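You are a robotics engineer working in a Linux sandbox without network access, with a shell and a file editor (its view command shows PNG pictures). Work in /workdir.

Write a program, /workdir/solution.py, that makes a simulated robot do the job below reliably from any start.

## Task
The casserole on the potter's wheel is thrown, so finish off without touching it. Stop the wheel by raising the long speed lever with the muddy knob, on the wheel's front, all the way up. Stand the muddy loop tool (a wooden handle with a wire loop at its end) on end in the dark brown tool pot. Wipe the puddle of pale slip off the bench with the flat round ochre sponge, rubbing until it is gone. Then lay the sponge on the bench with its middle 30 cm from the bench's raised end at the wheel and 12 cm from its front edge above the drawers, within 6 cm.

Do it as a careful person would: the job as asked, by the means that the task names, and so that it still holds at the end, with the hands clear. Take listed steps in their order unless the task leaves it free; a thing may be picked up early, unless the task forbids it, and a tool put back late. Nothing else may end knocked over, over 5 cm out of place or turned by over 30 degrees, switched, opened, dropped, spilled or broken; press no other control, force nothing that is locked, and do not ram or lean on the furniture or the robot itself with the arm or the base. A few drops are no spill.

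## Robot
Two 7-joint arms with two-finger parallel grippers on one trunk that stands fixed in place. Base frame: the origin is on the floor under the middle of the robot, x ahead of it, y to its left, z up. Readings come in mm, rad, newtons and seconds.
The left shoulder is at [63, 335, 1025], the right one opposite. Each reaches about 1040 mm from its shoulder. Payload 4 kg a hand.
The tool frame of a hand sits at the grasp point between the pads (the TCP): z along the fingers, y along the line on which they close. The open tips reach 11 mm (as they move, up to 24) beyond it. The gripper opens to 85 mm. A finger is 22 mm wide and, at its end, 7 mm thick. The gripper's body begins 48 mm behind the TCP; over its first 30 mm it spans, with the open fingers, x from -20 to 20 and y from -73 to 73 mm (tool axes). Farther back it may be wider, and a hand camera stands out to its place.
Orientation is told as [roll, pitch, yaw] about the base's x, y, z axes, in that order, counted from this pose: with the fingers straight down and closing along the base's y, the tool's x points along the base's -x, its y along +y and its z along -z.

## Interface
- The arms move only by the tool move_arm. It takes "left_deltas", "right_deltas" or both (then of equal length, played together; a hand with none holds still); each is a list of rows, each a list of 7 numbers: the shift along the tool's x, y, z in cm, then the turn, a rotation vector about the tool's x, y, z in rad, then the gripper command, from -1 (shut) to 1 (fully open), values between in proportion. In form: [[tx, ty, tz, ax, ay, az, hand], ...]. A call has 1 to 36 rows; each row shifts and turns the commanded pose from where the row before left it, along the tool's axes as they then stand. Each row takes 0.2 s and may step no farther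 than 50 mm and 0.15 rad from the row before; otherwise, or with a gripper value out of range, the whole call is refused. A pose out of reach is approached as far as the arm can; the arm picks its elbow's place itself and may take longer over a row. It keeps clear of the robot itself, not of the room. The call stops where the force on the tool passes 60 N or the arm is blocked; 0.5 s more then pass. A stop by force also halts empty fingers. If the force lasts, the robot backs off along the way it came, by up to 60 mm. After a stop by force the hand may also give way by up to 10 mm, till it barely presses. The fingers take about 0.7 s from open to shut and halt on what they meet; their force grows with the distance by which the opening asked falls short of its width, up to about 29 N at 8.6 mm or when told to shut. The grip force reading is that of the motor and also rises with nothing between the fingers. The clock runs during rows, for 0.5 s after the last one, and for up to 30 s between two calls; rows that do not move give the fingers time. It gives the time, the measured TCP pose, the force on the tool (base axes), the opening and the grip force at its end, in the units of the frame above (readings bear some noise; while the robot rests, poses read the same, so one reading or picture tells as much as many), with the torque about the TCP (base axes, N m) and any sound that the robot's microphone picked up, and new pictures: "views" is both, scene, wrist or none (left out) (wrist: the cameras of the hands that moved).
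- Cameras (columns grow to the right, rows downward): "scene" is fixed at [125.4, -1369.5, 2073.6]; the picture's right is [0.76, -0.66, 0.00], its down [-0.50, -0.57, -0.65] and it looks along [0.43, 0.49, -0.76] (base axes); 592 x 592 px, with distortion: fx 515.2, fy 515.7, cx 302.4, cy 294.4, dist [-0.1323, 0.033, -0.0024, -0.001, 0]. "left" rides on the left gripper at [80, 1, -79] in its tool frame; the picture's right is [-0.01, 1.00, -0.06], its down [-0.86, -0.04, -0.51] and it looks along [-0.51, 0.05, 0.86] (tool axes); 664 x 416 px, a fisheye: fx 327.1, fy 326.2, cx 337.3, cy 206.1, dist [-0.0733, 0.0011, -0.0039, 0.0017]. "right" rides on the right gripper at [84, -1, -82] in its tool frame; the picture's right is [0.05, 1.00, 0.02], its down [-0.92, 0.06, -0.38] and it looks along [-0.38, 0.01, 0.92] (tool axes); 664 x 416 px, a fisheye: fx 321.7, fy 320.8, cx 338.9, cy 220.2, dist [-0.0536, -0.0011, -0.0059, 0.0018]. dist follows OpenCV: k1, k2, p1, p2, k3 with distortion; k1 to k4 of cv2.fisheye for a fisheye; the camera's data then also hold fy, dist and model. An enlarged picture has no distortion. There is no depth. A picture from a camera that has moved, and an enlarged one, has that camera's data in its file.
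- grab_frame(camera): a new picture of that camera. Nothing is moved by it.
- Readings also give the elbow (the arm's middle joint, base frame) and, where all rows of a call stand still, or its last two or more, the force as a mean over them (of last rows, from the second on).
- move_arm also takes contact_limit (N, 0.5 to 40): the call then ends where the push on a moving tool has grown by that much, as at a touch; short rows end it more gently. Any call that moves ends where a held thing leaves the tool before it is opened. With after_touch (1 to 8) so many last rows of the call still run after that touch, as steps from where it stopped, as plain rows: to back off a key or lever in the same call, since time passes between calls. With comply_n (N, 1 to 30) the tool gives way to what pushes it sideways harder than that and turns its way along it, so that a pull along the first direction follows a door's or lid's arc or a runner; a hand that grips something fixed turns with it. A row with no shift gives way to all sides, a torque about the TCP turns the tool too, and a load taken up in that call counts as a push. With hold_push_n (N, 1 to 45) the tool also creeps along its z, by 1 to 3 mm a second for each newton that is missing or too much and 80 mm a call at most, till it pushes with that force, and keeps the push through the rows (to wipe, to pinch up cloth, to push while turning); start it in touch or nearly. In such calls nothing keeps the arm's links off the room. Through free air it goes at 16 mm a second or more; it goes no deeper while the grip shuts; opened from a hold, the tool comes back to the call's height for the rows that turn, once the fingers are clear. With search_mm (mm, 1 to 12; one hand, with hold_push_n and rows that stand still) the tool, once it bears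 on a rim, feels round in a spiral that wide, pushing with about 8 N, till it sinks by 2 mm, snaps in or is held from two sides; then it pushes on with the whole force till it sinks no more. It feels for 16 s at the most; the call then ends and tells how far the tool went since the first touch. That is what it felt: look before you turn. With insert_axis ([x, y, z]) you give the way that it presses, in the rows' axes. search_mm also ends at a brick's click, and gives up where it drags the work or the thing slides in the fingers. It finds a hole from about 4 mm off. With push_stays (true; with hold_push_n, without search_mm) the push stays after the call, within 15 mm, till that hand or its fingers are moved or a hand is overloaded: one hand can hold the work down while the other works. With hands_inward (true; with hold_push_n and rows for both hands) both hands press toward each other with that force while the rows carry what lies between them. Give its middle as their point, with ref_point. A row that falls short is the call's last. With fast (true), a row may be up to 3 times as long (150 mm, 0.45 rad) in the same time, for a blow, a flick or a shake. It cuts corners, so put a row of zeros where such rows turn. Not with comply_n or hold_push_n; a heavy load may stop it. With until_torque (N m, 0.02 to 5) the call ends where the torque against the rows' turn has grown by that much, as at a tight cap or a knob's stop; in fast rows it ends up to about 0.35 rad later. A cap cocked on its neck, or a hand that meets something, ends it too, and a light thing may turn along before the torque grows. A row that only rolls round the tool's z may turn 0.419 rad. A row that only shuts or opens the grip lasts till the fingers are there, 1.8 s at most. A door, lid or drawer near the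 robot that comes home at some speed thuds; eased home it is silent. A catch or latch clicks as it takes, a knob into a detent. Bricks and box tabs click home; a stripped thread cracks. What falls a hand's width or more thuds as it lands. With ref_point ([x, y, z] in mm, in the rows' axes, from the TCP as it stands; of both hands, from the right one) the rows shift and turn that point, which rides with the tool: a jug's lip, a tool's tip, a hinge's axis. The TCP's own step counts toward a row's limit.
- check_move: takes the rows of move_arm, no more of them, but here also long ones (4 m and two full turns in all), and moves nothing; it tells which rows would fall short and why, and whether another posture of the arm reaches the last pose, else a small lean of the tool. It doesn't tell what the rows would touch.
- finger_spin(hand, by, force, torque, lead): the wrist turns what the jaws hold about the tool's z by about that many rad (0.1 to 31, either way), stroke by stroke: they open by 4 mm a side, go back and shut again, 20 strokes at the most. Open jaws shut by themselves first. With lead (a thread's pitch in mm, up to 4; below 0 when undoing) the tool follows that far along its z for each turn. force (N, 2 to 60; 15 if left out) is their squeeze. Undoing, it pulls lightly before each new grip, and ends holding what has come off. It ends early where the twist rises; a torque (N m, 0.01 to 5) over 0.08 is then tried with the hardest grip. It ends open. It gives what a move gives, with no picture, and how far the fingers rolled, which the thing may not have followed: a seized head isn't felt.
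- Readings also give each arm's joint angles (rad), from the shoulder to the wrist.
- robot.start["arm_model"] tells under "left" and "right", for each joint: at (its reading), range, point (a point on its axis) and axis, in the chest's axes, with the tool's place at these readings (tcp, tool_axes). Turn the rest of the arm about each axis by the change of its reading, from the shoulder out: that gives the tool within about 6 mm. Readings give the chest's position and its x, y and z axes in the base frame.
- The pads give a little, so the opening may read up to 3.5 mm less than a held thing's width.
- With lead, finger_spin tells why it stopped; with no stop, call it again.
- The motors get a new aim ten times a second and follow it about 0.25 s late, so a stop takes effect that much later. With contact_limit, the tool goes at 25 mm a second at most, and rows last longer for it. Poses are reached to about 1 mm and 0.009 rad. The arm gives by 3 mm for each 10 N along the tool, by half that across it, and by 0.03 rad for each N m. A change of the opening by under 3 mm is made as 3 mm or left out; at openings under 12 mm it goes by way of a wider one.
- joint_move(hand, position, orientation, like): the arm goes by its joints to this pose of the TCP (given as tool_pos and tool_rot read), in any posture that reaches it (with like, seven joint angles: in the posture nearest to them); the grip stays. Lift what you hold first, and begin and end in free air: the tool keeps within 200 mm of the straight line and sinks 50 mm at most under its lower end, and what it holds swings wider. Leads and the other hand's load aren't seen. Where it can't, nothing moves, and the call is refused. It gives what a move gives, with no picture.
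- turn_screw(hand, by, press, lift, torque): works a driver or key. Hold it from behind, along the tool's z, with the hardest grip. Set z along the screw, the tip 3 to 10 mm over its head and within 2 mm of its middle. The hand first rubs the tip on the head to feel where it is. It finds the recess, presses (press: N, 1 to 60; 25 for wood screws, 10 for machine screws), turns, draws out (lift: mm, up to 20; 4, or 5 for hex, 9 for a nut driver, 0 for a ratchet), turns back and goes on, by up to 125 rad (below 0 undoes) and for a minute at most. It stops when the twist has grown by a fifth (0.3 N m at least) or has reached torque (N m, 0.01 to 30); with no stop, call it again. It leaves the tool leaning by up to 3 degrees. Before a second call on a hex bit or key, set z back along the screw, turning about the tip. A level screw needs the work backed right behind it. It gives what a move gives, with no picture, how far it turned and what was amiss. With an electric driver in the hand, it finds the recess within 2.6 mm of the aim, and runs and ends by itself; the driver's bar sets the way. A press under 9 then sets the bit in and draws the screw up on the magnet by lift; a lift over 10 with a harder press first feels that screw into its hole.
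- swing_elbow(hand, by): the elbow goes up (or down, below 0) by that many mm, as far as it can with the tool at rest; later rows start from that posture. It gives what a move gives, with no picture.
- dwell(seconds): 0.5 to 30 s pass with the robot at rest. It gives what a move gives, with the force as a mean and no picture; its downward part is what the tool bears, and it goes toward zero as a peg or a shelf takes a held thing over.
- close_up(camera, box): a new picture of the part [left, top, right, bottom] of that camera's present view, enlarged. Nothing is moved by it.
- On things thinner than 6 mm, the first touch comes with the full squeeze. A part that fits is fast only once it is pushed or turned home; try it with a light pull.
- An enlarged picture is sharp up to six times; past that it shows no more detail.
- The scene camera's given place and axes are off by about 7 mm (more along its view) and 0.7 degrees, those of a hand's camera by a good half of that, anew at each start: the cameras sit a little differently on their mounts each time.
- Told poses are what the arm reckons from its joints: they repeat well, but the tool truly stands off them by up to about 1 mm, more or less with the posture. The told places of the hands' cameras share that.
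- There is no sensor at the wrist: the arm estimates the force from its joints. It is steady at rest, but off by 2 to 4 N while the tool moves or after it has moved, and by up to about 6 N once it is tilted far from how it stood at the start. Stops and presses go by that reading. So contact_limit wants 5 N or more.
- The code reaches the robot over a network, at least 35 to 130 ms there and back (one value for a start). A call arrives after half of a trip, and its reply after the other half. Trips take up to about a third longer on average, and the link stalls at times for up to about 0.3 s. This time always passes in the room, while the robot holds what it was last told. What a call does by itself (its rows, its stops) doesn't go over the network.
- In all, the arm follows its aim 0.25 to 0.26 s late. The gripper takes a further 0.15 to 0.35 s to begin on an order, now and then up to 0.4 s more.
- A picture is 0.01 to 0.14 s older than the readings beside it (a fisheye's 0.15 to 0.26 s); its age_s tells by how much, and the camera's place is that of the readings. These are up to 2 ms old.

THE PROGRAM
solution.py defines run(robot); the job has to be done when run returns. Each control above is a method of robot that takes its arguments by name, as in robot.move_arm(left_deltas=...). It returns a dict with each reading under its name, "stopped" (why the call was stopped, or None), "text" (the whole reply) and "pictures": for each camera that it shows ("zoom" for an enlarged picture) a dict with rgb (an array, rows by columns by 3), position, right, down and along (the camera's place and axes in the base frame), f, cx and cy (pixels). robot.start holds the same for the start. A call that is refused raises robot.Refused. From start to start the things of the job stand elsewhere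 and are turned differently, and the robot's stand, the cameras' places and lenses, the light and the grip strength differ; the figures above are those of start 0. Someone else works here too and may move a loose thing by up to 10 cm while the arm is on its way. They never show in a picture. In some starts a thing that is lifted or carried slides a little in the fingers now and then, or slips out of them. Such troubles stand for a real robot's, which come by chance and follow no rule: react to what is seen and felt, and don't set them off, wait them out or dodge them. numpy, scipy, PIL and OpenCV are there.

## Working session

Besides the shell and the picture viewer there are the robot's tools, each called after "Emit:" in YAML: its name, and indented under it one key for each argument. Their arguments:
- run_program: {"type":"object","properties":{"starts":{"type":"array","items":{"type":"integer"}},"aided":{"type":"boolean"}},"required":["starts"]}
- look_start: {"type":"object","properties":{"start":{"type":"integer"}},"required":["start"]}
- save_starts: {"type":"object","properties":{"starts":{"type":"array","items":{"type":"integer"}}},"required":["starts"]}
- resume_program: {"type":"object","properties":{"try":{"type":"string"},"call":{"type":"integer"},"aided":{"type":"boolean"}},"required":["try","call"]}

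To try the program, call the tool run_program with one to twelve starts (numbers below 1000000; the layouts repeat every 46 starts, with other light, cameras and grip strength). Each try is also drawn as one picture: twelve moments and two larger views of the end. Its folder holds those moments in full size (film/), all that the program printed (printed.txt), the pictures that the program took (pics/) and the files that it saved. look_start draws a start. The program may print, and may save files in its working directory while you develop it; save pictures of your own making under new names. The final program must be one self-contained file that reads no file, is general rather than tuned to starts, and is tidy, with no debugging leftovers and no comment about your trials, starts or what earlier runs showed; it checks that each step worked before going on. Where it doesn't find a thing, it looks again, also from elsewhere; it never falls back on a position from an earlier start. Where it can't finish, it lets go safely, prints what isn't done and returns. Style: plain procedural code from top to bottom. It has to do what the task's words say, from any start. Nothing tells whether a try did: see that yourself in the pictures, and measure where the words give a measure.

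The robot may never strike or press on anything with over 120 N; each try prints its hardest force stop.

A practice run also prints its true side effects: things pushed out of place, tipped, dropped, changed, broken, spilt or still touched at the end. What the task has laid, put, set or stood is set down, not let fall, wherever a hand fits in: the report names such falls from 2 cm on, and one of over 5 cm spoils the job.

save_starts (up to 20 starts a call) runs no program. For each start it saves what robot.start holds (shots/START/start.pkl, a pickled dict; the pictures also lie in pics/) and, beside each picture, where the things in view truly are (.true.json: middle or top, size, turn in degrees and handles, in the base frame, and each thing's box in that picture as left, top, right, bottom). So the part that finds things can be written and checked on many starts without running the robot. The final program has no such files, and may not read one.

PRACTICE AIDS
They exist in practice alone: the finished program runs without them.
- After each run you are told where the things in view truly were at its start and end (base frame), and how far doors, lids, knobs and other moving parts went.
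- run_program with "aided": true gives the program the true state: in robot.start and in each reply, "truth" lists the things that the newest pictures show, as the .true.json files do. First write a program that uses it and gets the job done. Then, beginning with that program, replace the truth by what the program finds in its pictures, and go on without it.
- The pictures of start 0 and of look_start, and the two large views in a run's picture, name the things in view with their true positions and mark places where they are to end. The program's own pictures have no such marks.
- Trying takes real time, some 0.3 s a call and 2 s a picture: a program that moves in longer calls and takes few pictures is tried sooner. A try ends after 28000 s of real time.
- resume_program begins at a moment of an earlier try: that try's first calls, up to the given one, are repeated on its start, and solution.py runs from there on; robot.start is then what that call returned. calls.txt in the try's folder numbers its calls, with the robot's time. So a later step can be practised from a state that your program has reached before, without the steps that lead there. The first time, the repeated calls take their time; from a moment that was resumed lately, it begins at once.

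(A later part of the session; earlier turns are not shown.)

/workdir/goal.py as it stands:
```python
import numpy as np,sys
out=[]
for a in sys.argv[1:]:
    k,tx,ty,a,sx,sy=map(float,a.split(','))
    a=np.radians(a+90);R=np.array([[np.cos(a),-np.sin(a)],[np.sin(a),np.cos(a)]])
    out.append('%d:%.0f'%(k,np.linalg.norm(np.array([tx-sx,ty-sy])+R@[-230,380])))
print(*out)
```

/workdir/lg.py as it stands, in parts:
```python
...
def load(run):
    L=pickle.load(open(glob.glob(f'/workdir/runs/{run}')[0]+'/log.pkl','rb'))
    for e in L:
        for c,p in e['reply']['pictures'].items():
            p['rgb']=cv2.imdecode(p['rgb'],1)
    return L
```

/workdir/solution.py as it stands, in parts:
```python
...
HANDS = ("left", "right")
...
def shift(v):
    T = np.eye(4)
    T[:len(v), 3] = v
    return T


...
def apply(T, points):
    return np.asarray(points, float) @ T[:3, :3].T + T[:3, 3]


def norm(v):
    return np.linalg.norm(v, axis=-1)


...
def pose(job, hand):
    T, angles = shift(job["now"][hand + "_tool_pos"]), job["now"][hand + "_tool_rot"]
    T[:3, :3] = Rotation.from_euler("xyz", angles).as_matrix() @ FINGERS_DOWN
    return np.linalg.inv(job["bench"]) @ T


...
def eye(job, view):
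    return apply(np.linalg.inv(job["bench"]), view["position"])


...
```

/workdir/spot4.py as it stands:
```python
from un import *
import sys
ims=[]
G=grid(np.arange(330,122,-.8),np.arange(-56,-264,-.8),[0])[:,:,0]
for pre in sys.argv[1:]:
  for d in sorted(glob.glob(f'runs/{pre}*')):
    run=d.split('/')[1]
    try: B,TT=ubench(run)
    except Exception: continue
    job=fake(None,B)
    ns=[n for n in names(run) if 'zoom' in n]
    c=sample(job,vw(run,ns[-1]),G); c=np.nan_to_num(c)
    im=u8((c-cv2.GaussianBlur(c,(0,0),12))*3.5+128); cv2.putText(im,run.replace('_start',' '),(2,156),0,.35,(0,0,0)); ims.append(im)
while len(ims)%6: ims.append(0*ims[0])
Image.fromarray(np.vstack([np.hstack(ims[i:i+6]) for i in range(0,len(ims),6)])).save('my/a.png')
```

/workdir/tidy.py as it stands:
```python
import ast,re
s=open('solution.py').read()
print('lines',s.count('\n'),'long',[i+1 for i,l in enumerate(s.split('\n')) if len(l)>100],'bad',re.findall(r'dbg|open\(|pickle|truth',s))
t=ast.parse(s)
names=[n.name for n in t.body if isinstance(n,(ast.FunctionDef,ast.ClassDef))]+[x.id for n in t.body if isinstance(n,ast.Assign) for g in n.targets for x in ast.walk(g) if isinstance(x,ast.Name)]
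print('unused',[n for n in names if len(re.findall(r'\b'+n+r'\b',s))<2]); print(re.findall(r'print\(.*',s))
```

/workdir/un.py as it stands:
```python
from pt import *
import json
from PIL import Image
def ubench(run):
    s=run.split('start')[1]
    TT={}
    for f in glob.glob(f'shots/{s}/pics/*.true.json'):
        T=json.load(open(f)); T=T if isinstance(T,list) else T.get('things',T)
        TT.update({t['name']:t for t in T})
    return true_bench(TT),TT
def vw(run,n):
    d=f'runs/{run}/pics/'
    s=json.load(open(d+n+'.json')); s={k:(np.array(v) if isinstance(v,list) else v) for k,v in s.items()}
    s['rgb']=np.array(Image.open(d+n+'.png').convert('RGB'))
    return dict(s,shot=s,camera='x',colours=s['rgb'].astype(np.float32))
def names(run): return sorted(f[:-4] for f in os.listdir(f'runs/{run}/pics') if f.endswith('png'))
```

Emit:
run_program:
  starts: [795764,672926,953569,872027,243660,767058,938944,601121,830136,227057,543028,952339]

```text
start 795764: the program ran to its end; ended at 358 s after 190 calls; force stops 0; side effects: none; picture: runs/052_start795764/film.png
truly, at the start (base frame, mm): wheel speed lever middle [872.0, 247.0, 536.0], turned to 20.0 degrees (shut 0.0, open 30.0); muddy loop tool middle [616.0, -346.0, 716.0], turned -145.0 degrees; brown tool pot middle [788.0, -349.0, 766.0], turned -100.0 degrees; muddy round sponge middle [927.0, -23.0, 720.0]; pottery bench top [914.0, -622.0, 709.0], turned -93.0 degrees
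truly, at the end (base frame, mm): wheel speed lever middle [871.0, 242.0, 550.0], turned to 0.0 degrees (shut 0.0, open 30.0); muddy loop tool middle [802.0, -336.0, 779.0], turned -131.0 degrees; brown tool pot middle [788.0, -349.0, 766.0], turned -100.0 degrees; muddy round sponge middle [705.0, -225.0, 720.0]; pottery bench top [914.0, -622.0, 709.0], turned -93.0 degrees
truly, parts that move: wheel speed lever turns from 0 (shut) to 30 (open) degrees: 20 at the start, -0 to 20 on the way, 0 at the end; wheel head turns from 0 (shut) to 360 (open) degrees: 23839.7 at the start, 23839.7 to 31945.4 on the way, 31945.4 at the end; wheel power switch turns from 0 (shut) to 24 (open) degrees: 24 at the start, 24 to 24 on the way, 24 at the end; wheel reverse switch turns from 0 (shut) to 24 (open) degrees: -0 at the start, -0 to -0 on the way, -0 at the end; calliper leg turns from 0 (shut) to 70 (open) degrees: 0 at the start, 0 to 0 on the way, 0 at the end; top bench drawer slides from 0 (shut) to 360 (open) mm: 0 at the start, 0 to 0 on the way, 0 at the end; middle bench drawer slides from 0 (shut) to 360 (open) mm: 0 at the start, 0 to 0 on the way, 0 at the end; banding wheel top turns from 0 (shut) to 360 (open) degrees: -0 at the start, -0 to -0 on the way, -0 at the end
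The attempt failed: stopped in row 10 (right hand): the held thing left the tool; the commanded pose is now the measured one
The attempt failed: the loop tool had to be laid down for a better grip
Done.

start 672926: the program ran to its end; ended at 360 s after 188 calls; force stops 0; side effects: none; picture: runs/052_start672926/film.png
truly, at the start (base frame, mm): wheel speed lever middle [642.0, 61.0, 542.0], turned to 20.0 degrees (shut 0.0, open 30.0); muddy loop tool middle [533.0, -444.0, 722.0], turned -125.0 degrees; brown tool pot middle [675.0, -473.0, 773.0], turned -6.0 degrees; muddy round sponge middle [741.0, -196.0, 727.0]; pottery bench top [828.0, -789.0, 715.0], turned -84.0 degrees; wet clay dab middle [701.0, -130.0, 728.0]
truly, at the end (base frame, mm): wheel speed lever middle [643.0, 56.0, 556.0], turned to 0.0 degrees (shut 0.0, open 30.0); muddy loop tool middle [673.0, -495.0, 786.0], turned 72.0 degrees; brown tool pot middle [675.0, -473.0, 773.0], turned -6.0 degrees; muddy round sponge middle [558.0, -436.0, 726.0]; pottery bench top [828.0, -789.0, 715.0], turned -84.0 degrees
truly, parts that move: wheel speed lever turns from 0 (shut) to 30 (open) degrees: 20 at the start, -0 to 20 on the way, 0 at the end; wheel head turns from 0 (shut) to 360 (open) degrees: 30059.9 at the start, 30059.9 to 38214.6 on the way, 38214.6 at the end; wheel power switch turns from 0 (shut) to 24 (open) degrees: 24 at the start, 24 to 24 on the way, 24 at the end; wheel reverse switch turns from 0 (shut) to 24 (open) degrees: -0 at the start, -0 to -0 on the way, -0 at the end; calliper leg turns from 0 (shut) to 70 (open) degrees: 0 at the start, 0 to 0 on the way, 0 at the end; top bench drawer slides from 0 (shut) to 360 (open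) mm: 0 at the start, 0 to 0 on the way, 0 at the end; banding wheel top turns from 0 (shut) to 360 (open) degrees: -0 at the start, -0 to -0 on the way, -0 at the end; middle bench drawer slides from 0 (shut) to 360 (open) mm: 0 at the start, 0 to 0 on the way, 0 at the end
The attempt failed: stopped in row 7 (right hand): the held thing left the tool; the commanded pose is now the measured one
The attempt failed: stopped in row 13 (right hand): the held thing left the tool; the commanded pose is now the measured one
Done.

start 953569: the program ran to its end; ended at 461 s after 274 calls; force stops 0; side effects: none; picture: runs/052_start953569/film.png
truly, at the start (base frame, mm): wheel speed lever middle [857.0, 212.0, 551.0], turned to 20.0 degrees (shut 0.0, open 30.0); muddy loop tool middle [671.0, -246.0, 731.0], turned 99.0 degrees; brown tool pot middle [822.0, -383.0, 781.0], turned 102.0 degrees; muddy round sponge middle [920.0, -56.0, 735.0]; pottery bench top [923.0, -655.0, 724.0], turned -92.0 degrees
truly, at the end (base frame, mm): wheel speed lever middle [857.0, 207.0, 565.0], turned to 0.0 degrees (shut 0.0, open 30.0); muddy loop tool middle [843.0, -392.0, 794.0], turned -179.0 degrees; brown tool pot middle [822.0, -383.0, 781.0], turned 102.0 degrees; muddy round sponge middle [702.0, -266.0, 735.0]; pottery bench top [923.0, -655.0, 724.0], turned -92.0 degrees
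truly, parts that move: wheel speed lever turns from 0 (shut) to 30 (open) degrees: 20 at the start, -0 to 20 on the way, 0 at the end; wheel head turns from 0 (shut) to 360 (open) degrees: 23505.8 at the start, 23505.8 to 31506.6 on the way, 31506.6 at the end; wheel power switch turns from 0 (shut) to 24 (open) degrees: 24 at the start, 24 to 24 on the way, 24 at the end; wheel reverse switch turns from 0 (shut) to 24 (open) degrees: -0 at the start, -0 to -0 on the way, -0 at the end; calliper leg turns from 0 (shut) to 70 (open) degrees: 0 at the start, 0 to 0 on the way, 0 at the end; top bench drawer slides from 0 (shut) to 360 (open) mm: 0 at the start, 0 to 0 on the way, 0 at the end; banding wheel top turns from 0 (shut) to 360 (open) degrees: -0 at the start, -0 to -0 on the way, -0 at the end
The attempt failed: stopped in row 1 (right hand): the held thing left the tool; the commanded pose is now the measured one
The attempt failed: stopped in row 8 (right hand): the held thing left the tool; the commanded pose is now the measured one
The attempt failed: the loop tool has moved
The attempt failed: the loop tool had to be laid down for a better grip
The attempt failed: stopped in row 2 (right hand): the held thing left the tool; the commanded pose is now the measured one
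Done.

start 872027: the program ran to its end; ended at 250 s after 118 calls; force stops 0; side effects: none; picture: runs/052_start872027/film.png
truly, at the start (base frame, mm): wheel speed lever middle [626.0, 55.0, 548.0], turned to 20.0 degrees (shut 0.0, open 30.0); muddy loop tool middle [473.0, -365.0, 728.0], turned 94.0 degrees; brown tool pot middle [564.0, -506.0, 778.0], turned -87.0 degrees; muddy round sponge middle [674.0, -217.0, 732.0]; pottery bench top [647.0, -815.0, 721.0], turned -95.0 degrees; wet clay dab middle [647.0, -144.0, 734.0]
truly, at the end (base frame, mm): wheel speed lever middle [625.0, 49.0, 562.0], turned to 0.0 degrees (shut 0.0, open 30.0); muddy loop tool middle [566.0, -527.0, 792.0], turned 94.0 degrees; brown tool pot middle [564.0, -506.0, 778.0], turned -87.0 degrees; muddy round sponge middle [451.0, -418.0, 732.0]; pottery bench top [647.0, -815.0, 721.0], turned -95.0 degrees
truly, parts that move: wheel speed lever turns from 0 (shut) to 30 (open) degrees: 20 at the start, -0 to 20 on the way, 0 at the end; wheel head turns from 0 (shut) to 360 (open) degrees: 24991.9 at the start, 24991.9 to 33029.2 on the way, 33029.2 at the end; wheel power switch turns from 0 (shut) to 24 (open) degrees: 24 at the start, 24 to 24 on the way, 24 at the end; wheel reverse switch turns from 0 (shut) to 24 (open) degrees: -0 at the start, -0 to -0 on the way, -0 at the end; calliper leg turns from 0 (shut) to 70 (open) degrees: 0 at the start, 0 to 0 on the way, 0 at the end; top bench drawer slides from 0 (shut) to 360 (open) mm: 0 at the start, 0 to 0 on the way, 0 at the end; banding wheel top turns from 0 (shut) to 360 (open) degrees: -0 at the start, -0 to -0 on the way, -0 at the end; middle bench drawer slides from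 0 (shut) to 360 (open) mm: 0 at the start, 0 to 0 on the way, 0 at the end
Done.

start 243660: the program ran to its end; ended at 270 s after 118 calls; force stops 0; side effects: none; picture: runs/052_start243660/film.png
truly, at the start (base frame, mm): wheel speed lever middle [605.0, 109.0, 543.0], turned to 20.0 degrees (shut 0.0, open 30.0); muddy loop tool middle [438.0, -338.0, 723.0], turned -10.0 degrees; brown tool pot middle [517.0, -447.0, 773.0], turned -5.0 degrees; muddy round sponge middle [661.0, -162.0, 727.0]; pottery bench top [650.0, -760.0, 715.0], turned -93.0 degrees; wet clay dab middle [632.0, -90.0, 728.0]
truly, at the end (base frame, mm): wheel speed lever middle [605.0, 103.0, 556.0], turned to 0.0 degrees (shut 0.0, open 30.0); muddy loop tool middle [518.0, -430.0, 785.0], turned -89.0 degrees; brown tool pot middle [517.0, -447.0, 773.0], turned -5.0 degrees; muddy round sponge middle [443.0, -361.0, 727.0]; pottery bench top [650.0, -760.0, 715.0], turned -93.0 degrees
truly, parts that move: wheel speed lever turns from 0 (shut) to 30 (open) degrees: 20 at the start, -0 to 20 on the way, 0 at the end; wheel head turns from 0 (shut) to 360 (open) degrees: 26203.1 at the start, 26203.1 to 34437.7 on the way, 34437.7 at the end; wheel power switch turns from 0 (shut) to 24 (open) degrees: 24 at the start, 24 to 24 on the way, 24 at the end; wheel reverse switch turns from 0 (shut) to 24 (open) degrees: -0 at the start, -0 to -0 on the way, -0 at the end; calliper leg turns from 0 (shut) to 70 (open) degrees: 0 at the start, 0 to 0 on the way, 0 at the end; top bench drawer slides from 0 (shut) to 360 (open) mm: 0 at the start, 0 to 0 on the way, 0 at the end; banding wheel top turns from 0 (shut) to 360 (open) degrees: -0 at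 the start, -0 to -0 on the way, -0 at the end; middle bench drawer slides from 0 (shut) to 360 (open) mm: 0 at the start, 0 to 0 on the way, 0 at the end
Done.

start 767058: the program ran to its end; ended at 265 s after 118 calls; force stops 0; side effects: none; picture: runs/052_start767058/film.png
truly, at the start (base frame, mm): wheel speed lever middle [758.0, 113.0, 533.0], turned to 20.0 degrees (shut 0.0, open 30.0); muddy loop tool middle [599.0, -369.0, 713.0], turned 97.0 degrees; brown tool pot middle [765.0, -398.0, 763.0], turned 63.0 degrees; muddy round sponge middle [831.0, -153.0, 717.0]; pottery bench top [860.0, -751.0, 706.0], turned -89.0 degrees
truly, at the end (base frame, mm): wheel speed lever middle [758.0, 107.0, 547.0], turned to 0.0 degrees (shut 0.0, open 30.0); muddy loop tool middle [781.0, -388.0, 775.0], turned -143.0 degrees; brown tool pot middle [765.0, -398.0, 763.0], turned 63.0 degrees; muddy round sponge middle [627.0, -373.0, 717.0]; pottery bench top [860.0, -751.0, 706.0], turned -89.0 degrees
truly, parts that move: wheel speed lever turns from 0 (shut) to 30 (open) degrees: 20 at the start, -0 to 20 on the way, 0 at the end; wheel head turns from 0 (shut) to 360 (open) degrees: 25021.7 at the start, 25021.7 to 33076.1 on the way, 33076.1 at the end; wheel power switch turns from 0 (shut) to 24 (open) degrees: 24 at the start, 24 to 24 on the way, 24 at the end; wheel reverse switch turns from 0 (shut) to 24 (open) degrees: -0 at the start, -0 to -0 on the way, -0 at the end; calliper leg turns from 0 (shut) to 70 (open) degrees: 0 at the start, 0 to 0 on the way, 0 at the end; top bench drawer slides from 0 (shut) to 360 (open) mm: 0 at the start, 0 to 0 on the way, 0 at the end; middle bench drawer slides from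 0 (shut) to 360 (open) mm: 0 at the start, 0 to 0 on the way, 0 at the end; banding wheel top turns from 0 (shut) to 360 (open) degrees: -0 at the start, -0 to -0 on the way, -0 at the end
Done.

start 938944: the program ran to its end; ended at 265 s after 117 calls; force stops 0; side effects: none; picture: runs/052_start938944/film.png
truly, at the start (base frame, mm): wheel speed lever middle [642.0, 61.0, 543.0], turned to 20.0 degrees (shut 0.0, open 30.0); muddy loop tool middle [533.0, -444.0, 723.0], turned -125.0 degrees; brown tool pot middle [675.0, -474.0, 773.0], turned -6.0 degrees; muddy round sponge middle [741.0, -196.0, 727.0]; pottery bench top [828.0, -789.0, 716.0], turned -84.0 degrees
truly, at the end (base frame, mm): wheel speed lever middle [643.0, 56.0, 557.0], turned to 0.0 degrees (shut 0.0, open 30.0); muddy loop tool middle [679.0, -454.0, 786.0], turned -91.0 degrees; brown tool pot middle [675.0, -474.0, 773.0], turned -6.0 degrees; muddy round sponge middle [559.0, -433.0, 727.0]; pottery bench top [828.0, -789.0, 716.0], turned -84.0 degrees
truly, parts that move: wheel speed lever turns from 0 (shut) to 30 (open) degrees: 20 at the start, -0 to 20 on the way, 0 at the end; wheel head turns from 0 (shut) to 360 (open) degrees: 36554.6 at the start, 36554.6 to 44364.4 on the way, 44364.4 at the end; wheel power switch turns from 0 (shut) to 24 (open) degrees: 24 at the start, 24 to 24 on the way, 24 at the end; wheel reverse switch turns from 0 (shut) to 24 (open) degrees: -0 at the start, -0 to -0 on the way, -0 at the end; calliper leg turns from 0 (shut) to 70 (open) degrees: 0 at the start, 0 to 0 on the way, 0 at the end; top bench drawer slides from 0 (shut) to 360 (open) mm: 0 at the start, 0 to 0 on the way, 0 at the end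; banding wheel top turns from 0 (shut) to 360 (open) degrees: -0 at the start, -0 to -0 on the way, -0 at the end; middle bench drawer slides from 0 (shut) to 360 (open) mm: 0 at the start, 0 to 0 on the way, 0 at the end
Done.

start 601121: the program ran to its end; ended at 277 s after 126 calls; force stops 0; side effects: none; picture: runs/052_start601121/film.png
truly, at the start (base frame, mm): wheel speed lever middle [756.0, -481.0, 544.0], turned to 20.0 degrees (shut 0.0, open 30.0); muddy loop tool middle [285.0, -659.0, 724.0], turned 152.0 degrees; brown tool pot middle [293.0, -858.0, 774.0], turned -146.0 degrees; muddy round sponge middle [606.0, -713.0, 728.0]; pottery bench top [177.0, -1131.0, 716.0], turned -138.0 degrees; wet clay dab middle [635.0, -641.0, 729.0]; pointed wooden rib middle [599.0, -800.0, 719.0], turned -138.0 degrees; middle-sized clay ball middle [467.0, -899.0, 747.0]; small clay lump middle [651.0, -828.0, 730.0]
truly, at the end (base frame, mm): wheel speed lever middle [752.0, -485.0, 558.0], turned to 0.0 degrees (shut 0.0, open 30.0); muddy loop tool middle [310.0, -846.0, 787.0], turned -145.0 degrees; brown tool pot middle [293.0, -858.0, 774.0], turned -146.0 degrees; muddy round sponge middle [307.0, -705.0, 728.0]; pottery bench top [177.0, -1131.0, 716.0], turned -138.0 degrees
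truly, parts that move: wheel speed lever turns from 0 (shut) to 30 (open) degrees: 20 at the start, -0 to 20 on the way, 0 at the end; wheel head turns from 0 (shut) to 360 (open) degrees: 42834.2 at the start, 42834.2 to 51192.1 on the way, 51192.1 at the end; wheel power switch turns from 0 (shut) to 24 (open) degrees: 24 at the start, 24 to 24 on the way, 24 at the end; wheel reverse switch turns from 0 (shut) to 24 (open) degrees: -0 at the start, -0 to -0 on the way, -0 at the end; calliper leg turns from 0 (shut) to 70 (open) degrees: 0 at the start, 0 to 0 on the way, 0 at the end; top bench drawer slides from 0 (shut) to 360 (open) mm: 0 at the start, 0 to 0 on the way, 0 at the end; middle bench drawer slides from 0 (shut) to 360 (open) mm: 0 at the start, 0 to 0 on the way, 0 at the end; banding wheel top turns from 0 (shut) to 360 (open) degrees: -0 at the start, -0 to -0 on the way, -0 at the end
The attempt failed: the bench was not found
Done.

start 830136: the program ran to its end; ended at 261 s after 122 calls; force stops 0; side effects: none; picture: runs/052_start830136/film.png
truly, at the start (base frame, mm): wheel speed lever middle [662.0, 497.0, 545.0], turned to 20.0 degrees (shut 0.0, open 30.0); muddy loop tool middle [523.0, 0.0, 725.0], turned 18.0 degrees; brown tool pot middle [619.0, -127.0, 775.0], turned -119.0 degrees; muddy round sponge middle [732.0, 229.0, 729.0]; pottery bench top [750.0, -369.0, 718.0], turned -90.0 degrees; wet clay dab middle [699.0, 300.0, 731.0]
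truly, at the end (base frame, mm): wheel speed lever middle [662.0, 491.0, 559.0], turned to 0.0 degrees (shut 0.0, open 30.0); muddy loop tool middle [636.0, -134.0, 788.0], turned 157.0 degrees; brown tool pot middle [619.0, -127.0, 775.0], turned -119.0 degrees; muddy round sponge middle [524.0, 14.0, 729.0]; pottery bench top [750.0, -369.0, 718.0], turned -90.0 degrees
truly, parts that move: wheel speed lever turns from 0 (shut) to 30 (open) degrees: 20 at the start, -0 to 20 on the way, 0 at the end; wheel head turns from 0 (shut) to 360 (open) degrees: 31308 at the start, 31308 to 39098 on the way, 39098 at the end; wheel power switch turns from 0 (shut) to 24 (open) degrees: 24 at the start, 24 to 24 on the way, 24 at the end; wheel reverse switch turns from 0 (shut) to 24 (open) degrees: -0 at the start, -0 to -0 on the way, -0 at the end; calliper leg turns from 0 (shut) to 70 (open) degrees: 0 at the start, 0 to 0 on the way, 0 at the end; top bench drawer slides from 0 (shut) to 360 (open) mm: 0 at the start, 0 to 0 on the way, 0 at the end; banding wheel top turns from 0 (shut) to 360 (open) degrees: -0 at the start, -0 to -0 on the way, -0 at the end; middle bench drawer slides from 0 (shut) to 360 (open) mm: 0 at the start, 0 to 0 on the way, 0 at the end
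Done.

start 227057: the program ran to its end; ended at 269 s after 126 calls; force stops 0; side effects: none; picture: runs/052_start227057/film.png
truly, at the start (base frame, mm): wheel speed lever middle [519.0, 156.0, 544.0], turned to 20.0 degrees (shut 0.0, open 30.0); muddy loop tool middle [362.0, -283.0, 724.0], turned 14.0 degrees; brown tool pot middle [436.0, -464.0, 774.0], turned 16.0 degrees; muddy round sponge middle [585.0, -112.0, 728.0]; pottery bench top [595.0, -710.0, 716.0], turned -91.0 degrees; middle-sized clay ball middle [625.0, -340.0, 747.0]; pointed wooden rib middle [644.0, -177.0, 719.0], turned -91.0 degrees; plaster block middle [714.0, -238.0, 733.0], turned -80.0 degrees; wet clay dab middle [553.0, -41.0, 729.0]; small clay lump middle [700.0, -158.0, 730.0]; small clay ball middle [742.0, -368.0, 744.0]
truly, at the end (base frame, mm): wheel speed lever middle [519.0, 151.0, 557.0], turned to 0.0 degrees (shut 0.0, open 30.0); muddy loop tool middle [440.0, -482.0, 786.0], turned 109.0 degrees; brown tool pot middle [436.0, -464.0, 774.0], turned 16.0 degrees; muddy round sponge middle [379.0, -315.0, 728.0]; pottery bench top [595.0, -710.0, 716.0], turned -91.0 degrees
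truly, parts that move: wheel speed lever turns from 0 (shut) to 30 (open) degrees: 20 at the start, -0 to 20 on the way, 0 at the end; wheel head turns from 0 (shut) to 360 (open) degrees: 24174.3 at the start, 24174.3 to 32548.5 on the way, 32548.5 at the end; wheel power switch turns from 0 (shut) to 24 (open) degrees: 24 at the start, 24 to 24 on the way, 24 at the end; wheel reverse switch turns from 0 (shut) to 24 (open) degrees: -0 at the start, -0 to -0 on the way, -0 at the end; calliper leg turns from 0 (shut) to 70 (open) degrees: 0 at the start, 0 to 0 on the way, 0 at the end; top bench drawer slides from 0 (shut) to 360 (open) mm: 0 at the start, 0 to 0 on the way, 0 at the end; banding wheel top turns from 0 (shut) to 360 (open) degrees: -0 at the start, -0 to -0 on the way, -0 at the end; middle bench drawer slides from 0 (shut) to 360 (open) mm: 0 at the start, 0 to 0 on the way, 0 at the end
Done.

start 543028: the program ran to its end; ended at 267 s after 118 calls; force stops 0; side effects: none; picture: runs/052_start543028/film.png
truly, at the start (base frame, mm): wheel speed lever middle [605.0, 109.0, 548.0], turned to 20.0 degrees (shut 0.0, open 30.0); muddy loop tool middle [438.0, -338.0, 728.0], turned -10.0 degrees; brown tool pot middle [517.0, -447.0, 778.0], turned -5.0 degrees; muddy round sponge middle [661.0, -162.0, 732.0]; pottery bench top [650.0, -760.0, 721.0], turned -93.0 degrees
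truly, at the end (base frame, mm): wheel speed lever middle [605.0, 103.0, 562.0], turned to 0.0 degrees (shut 0.0, open 30.0); muddy loop tool middle [520.0, -432.0, 790.0], turned -89.0 degrees; brown tool pot middle [517.0, -447.0, 778.0], turned -5.0 degrees; muddy round sponge middle [439.0, -366.0, 732.0]; pottery bench top [650.0, -760.0, 721.0], turned -93.0 degrees
truly, parts that move: wheel speed lever turns from 0 (shut) to 30 (open) degrees: 20 at the start, -0 to 20 on the way, 0 at the end; wheel head turns from 0 (shut) to 360 (open) degrees: 24345.6 at the start, 24345.6 to 33023.1 on the way, 33023.1 at the end; wheel power switch turns from 0 (shut) to 24 (open) degrees: 24 at the start, 24 to 24 on the way, 24 at the end; wheel reverse switch turns from 0 (shut) to 24 (open) degrees: -0 at the start, -0 to -0 on the way, -0 at the end; calliper leg turns from 0 (shut) to 70 (open) degrees: 0 at the start, 0 to 0 on the way, 0 at the end; top bench drawer slides from 0 (shut) to 360 (open) mm: 0 at the start, 0 to 0 on the way, 0 at the end; banding wheel top turns from 0 (shut) to 360 (open) degrees: -0 at the start, -0 to -0 on the way, -0 at the end
Done.

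start 952339: the program ran to its end; ended at 246 s after 125 calls; force stops 0; side effects: none; picture: runs/052_start952339/film.png
truly, at the start (base frame, mm): wheel speed lever middle [519.0, 156.0, 539.0], turned to 20.0 degrees (shut 0.0, open 30.0); muddy loop tool middle [362.0, -283.0, 719.0], turned 14.0 degrees; brown tool pot middle [436.0, -464.0, 769.0], turned 16.0 degrees; muddy round sponge middle [585.0, -112.0, 723.0]; pottery bench top [595.0, -710.0, 712.0], turned -91.0 degrees; middle-sized clay ball middle [625.0, -340.0, 743.0]; pointed wooden rib middle [644.0, -177.0, 715.0], turned -91.0 degrees; wet clay dab middle [553.0, -41.0, 725.0]; plaster block middle [714.0, -238.0, 729.0], turned -80.0 degrees; small clay lump middle [700.0, -158.0, 725.0]; dry clay scrap middle [698.0, -132.0, 717.0], turned -118.0 degrees; small clay ball middle [742.0, -368.0, 740.0]; wet clay casserole middle [733.0, 217.0, 760.0]; dry clay scrap middle [750.0, -121.0, 718.0], turned 8.0 degrees
truly, at the end (base frame, mm): wheel speed lever middle [519.0, 151.0, 553.0], turned to 0.0 degrees (shut 0.0, open 30.0); muddy loop tool middle [437.0, -483.0, 782.0], turned 93.0 degrees; brown tool pot middle [436.0, -464.0, 769.0], turned 16.0 degrees; muddy round sponge middle [383.0, -312.0, 723.0]; pottery bench top [595.0, -710.0, 712.0], turned -91.0 degrees
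truly, parts that move: wheel speed lever turns from 0 (shut) to 30 (open) degrees: 20 at the start, -0 to 20 on the way, 0 at the end; wheel head turns from 0 (shut) to 360 (open) degrees: 22413.3 at the start, 22413.3 to 30373.6 on the way, 30373.6 at the end; wheel power switch turns from 0 (shut) to 24 (open) degrees: 24 at the start, 24 to 24 on the way, 24 at the end; wheel reverse switch turns from 0 (shut) to 24 (open) degrees: -0 at the start, -0 to -0 on the way, -0 at the end; calliper leg turns from 0 (shut) to 70 (open) degrees: 0 at the start, 0 to 0 on the way, 0 at the end; top bench drawer slides from 0 (shut) to 360 (open) mm: 0 at the start, 0 to 0 on the way, 0 at the end; banding wheel top turns from 0 (shut) to 360 (open) degrees: -0 at the start, -0 to -0 on the way, -0 at the end; middle bench drawer slides from 0 (shut) to 360 (open) mm: 0 at the start, 0 to 0 on the way, 0 at the end
Done.
```

Emit:
save_starts:
  starts: [795764,672926,953569,872027,243660,767058,938944,601121,830136,227057,543028,952339]

```text
shots/795764: start.pkl, pics/000_scene.true.json, pics/000_right.true.json, pics/000_left.true.json
shots/672926: start.pkl, pics/000_scene.true.json, pics/000_right.true.json, pics/000_left.true.json
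shots/953569: start.pkl, pics/000_scene.true.json, pics/000_right.true.json, pics/000_left.true.json
shots/872027: start.pkl, pics/000_scene.true.json, pics/000_right.true.json, pics/000_left.true.json
shots/243660: start.pkl, pics/000_scene.true.json, pics/000_right.true.json, pics/000_left.true.json
shots/767058: start.pkl, pics/000_scene.true.json, pics/000_right.true.json, pics/000_left.true.json
shots/938944: start.pkl, pics/000_scene.true.json, pics/000_right.true.json, pics/000_left.true.json
shots/601121: start.pkl, pics/000_scene.true.json, pics/000_right.true.json, pics/000_left.true.json
shots/830136: start.pkl, pics/000_scene.true.json, pics/000_right.true.json, pics/000_left.true.json
shots/227057: start.pkl, pics/000_scene.true.json, pics/000_right.true.json, pics/000_left.true.json
shots/543028: start.pkl, pics/000_scene.true.json, pics/000_right.true.json, pics/000_left.true.json
shots/952339: start.pkl, pics/000_scene.true.json, pics/000_right.true.json, pics/000_left.true.json
```

```bash
cd /workdir && python goal.py 795764,914,-622,-93,705,-225 672926,828,-789,-84,558,-436 953569,923,-655,-92,702,-266 872027,647,-815,-95,451,-418 243660,650,-760,-93,443,-361 767058,860,-751,-89,627,-373 938944,828,-789,-84,559,-433 601121,177,-1131,-138,307,-705 830136,750,-369,-90,524,14 227057,595,-710,-91,379,-315 543028,650,-760,-93,439,-366 952339,595,-710,-91,383,-312; python spot4.py 052; python - <<'E'
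from un import *
def cam(p):
    T=shift(p['position']); T[:3,:3]=np.transpose([p['right'],p['down'],p['along']]); return T
for run in ('052_start795764','052_start672926','052_start953569','050_start352285','050_start347046'):
    B,TT=ubench(run); S=pickle.load(open(f"shots/{run.split('start')[1]}/start.pkl",'rb')); pot=apply(np.linalg.inv(B),TT['brown tool pot']['centre'])[:2]; ev=[]
    for n in [n for n in names(run) if n[4:] in HANDS]:
        h=n[4:]; v=json.load(open(f'runs/{run}/pics/{n}.json'))
        p=(np.linalg.inv(B)@cam(v)@np.linalg.inv(cam(S['pictures'][h]))@pose({'now':S,'bench':np.eye(4)},h))[:3,3]
        if p[1]<0 and p[2]<30: ev.append('grip-tool')
        elif p[2]<55 and norm(p[:2]-[293,-88])<25: ev.append('grip-sponge')
        elif 100<p[2]<165 and norm(p[:2]-pot)<45: ev.append('held-in-pot')
    print(run,ev)
E
cmp solution.py my/final_v5.py && cmp solution.py runs/052_start952339/solution.py && python tidy.py
```

```text
795764:6 672926:2 953569:5 872027:2 243660:8 767058:4 938944:2 601121:2 830136:5 227057:13 543028:3 952339:18
052_start795764 ['grip-tool', 'grip-tool', 'grip-tool', 'held-in-pot', 'grip-sponge']
052_start672926 ['grip-tool', 'grip-tool', 'grip-tool', 'held-in-pot', 'grip-sponge']
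052_start953569 ['grip-tool', 'grip-tool', 'grip-tool', 'grip-tool', 'grip-tool', 'grip-tool', 'held-in-pot', 'grip-sponge']
050_start352285 ['grip-tool', 'grip-tool', 'held-in-pot', 'grip-sponge']
050_start347046 ['grip-tool', 'grip-tool', 'held-in-pot', 'grip-sponge']
lines 1515 long [] bad []
unused []
['print("The attempt failed:", mishap)', 'print("Not done: " + "; ".join(words for _, words in steps if words) if steps else "Done.")']
```

View /workdir/my/a.png

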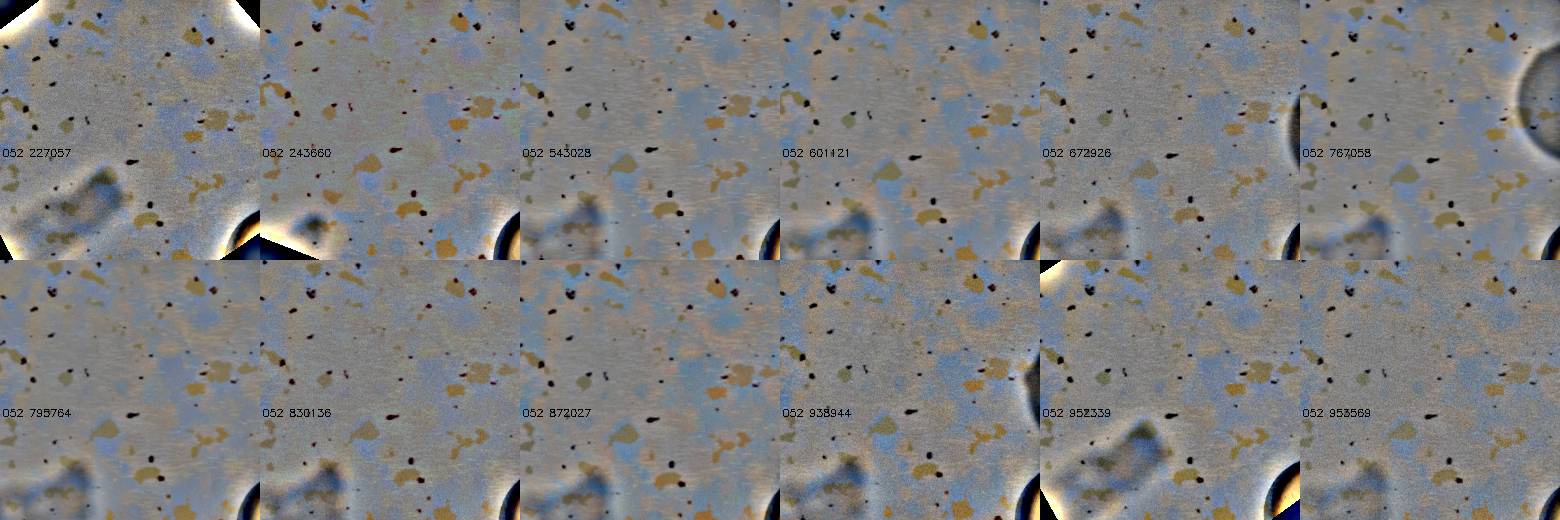

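View /workdir/runs/052_start953569/film.png

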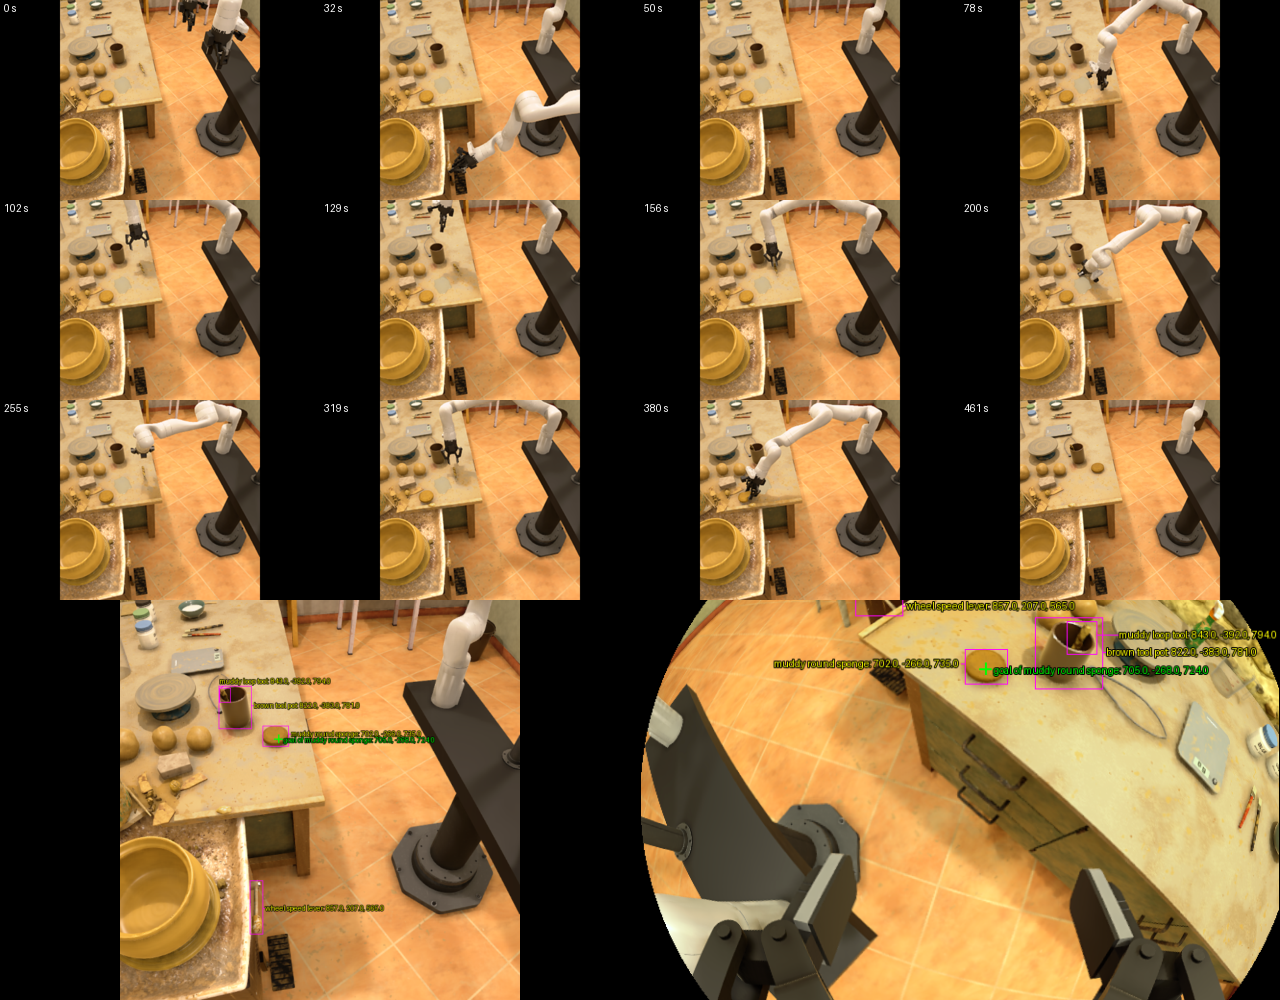

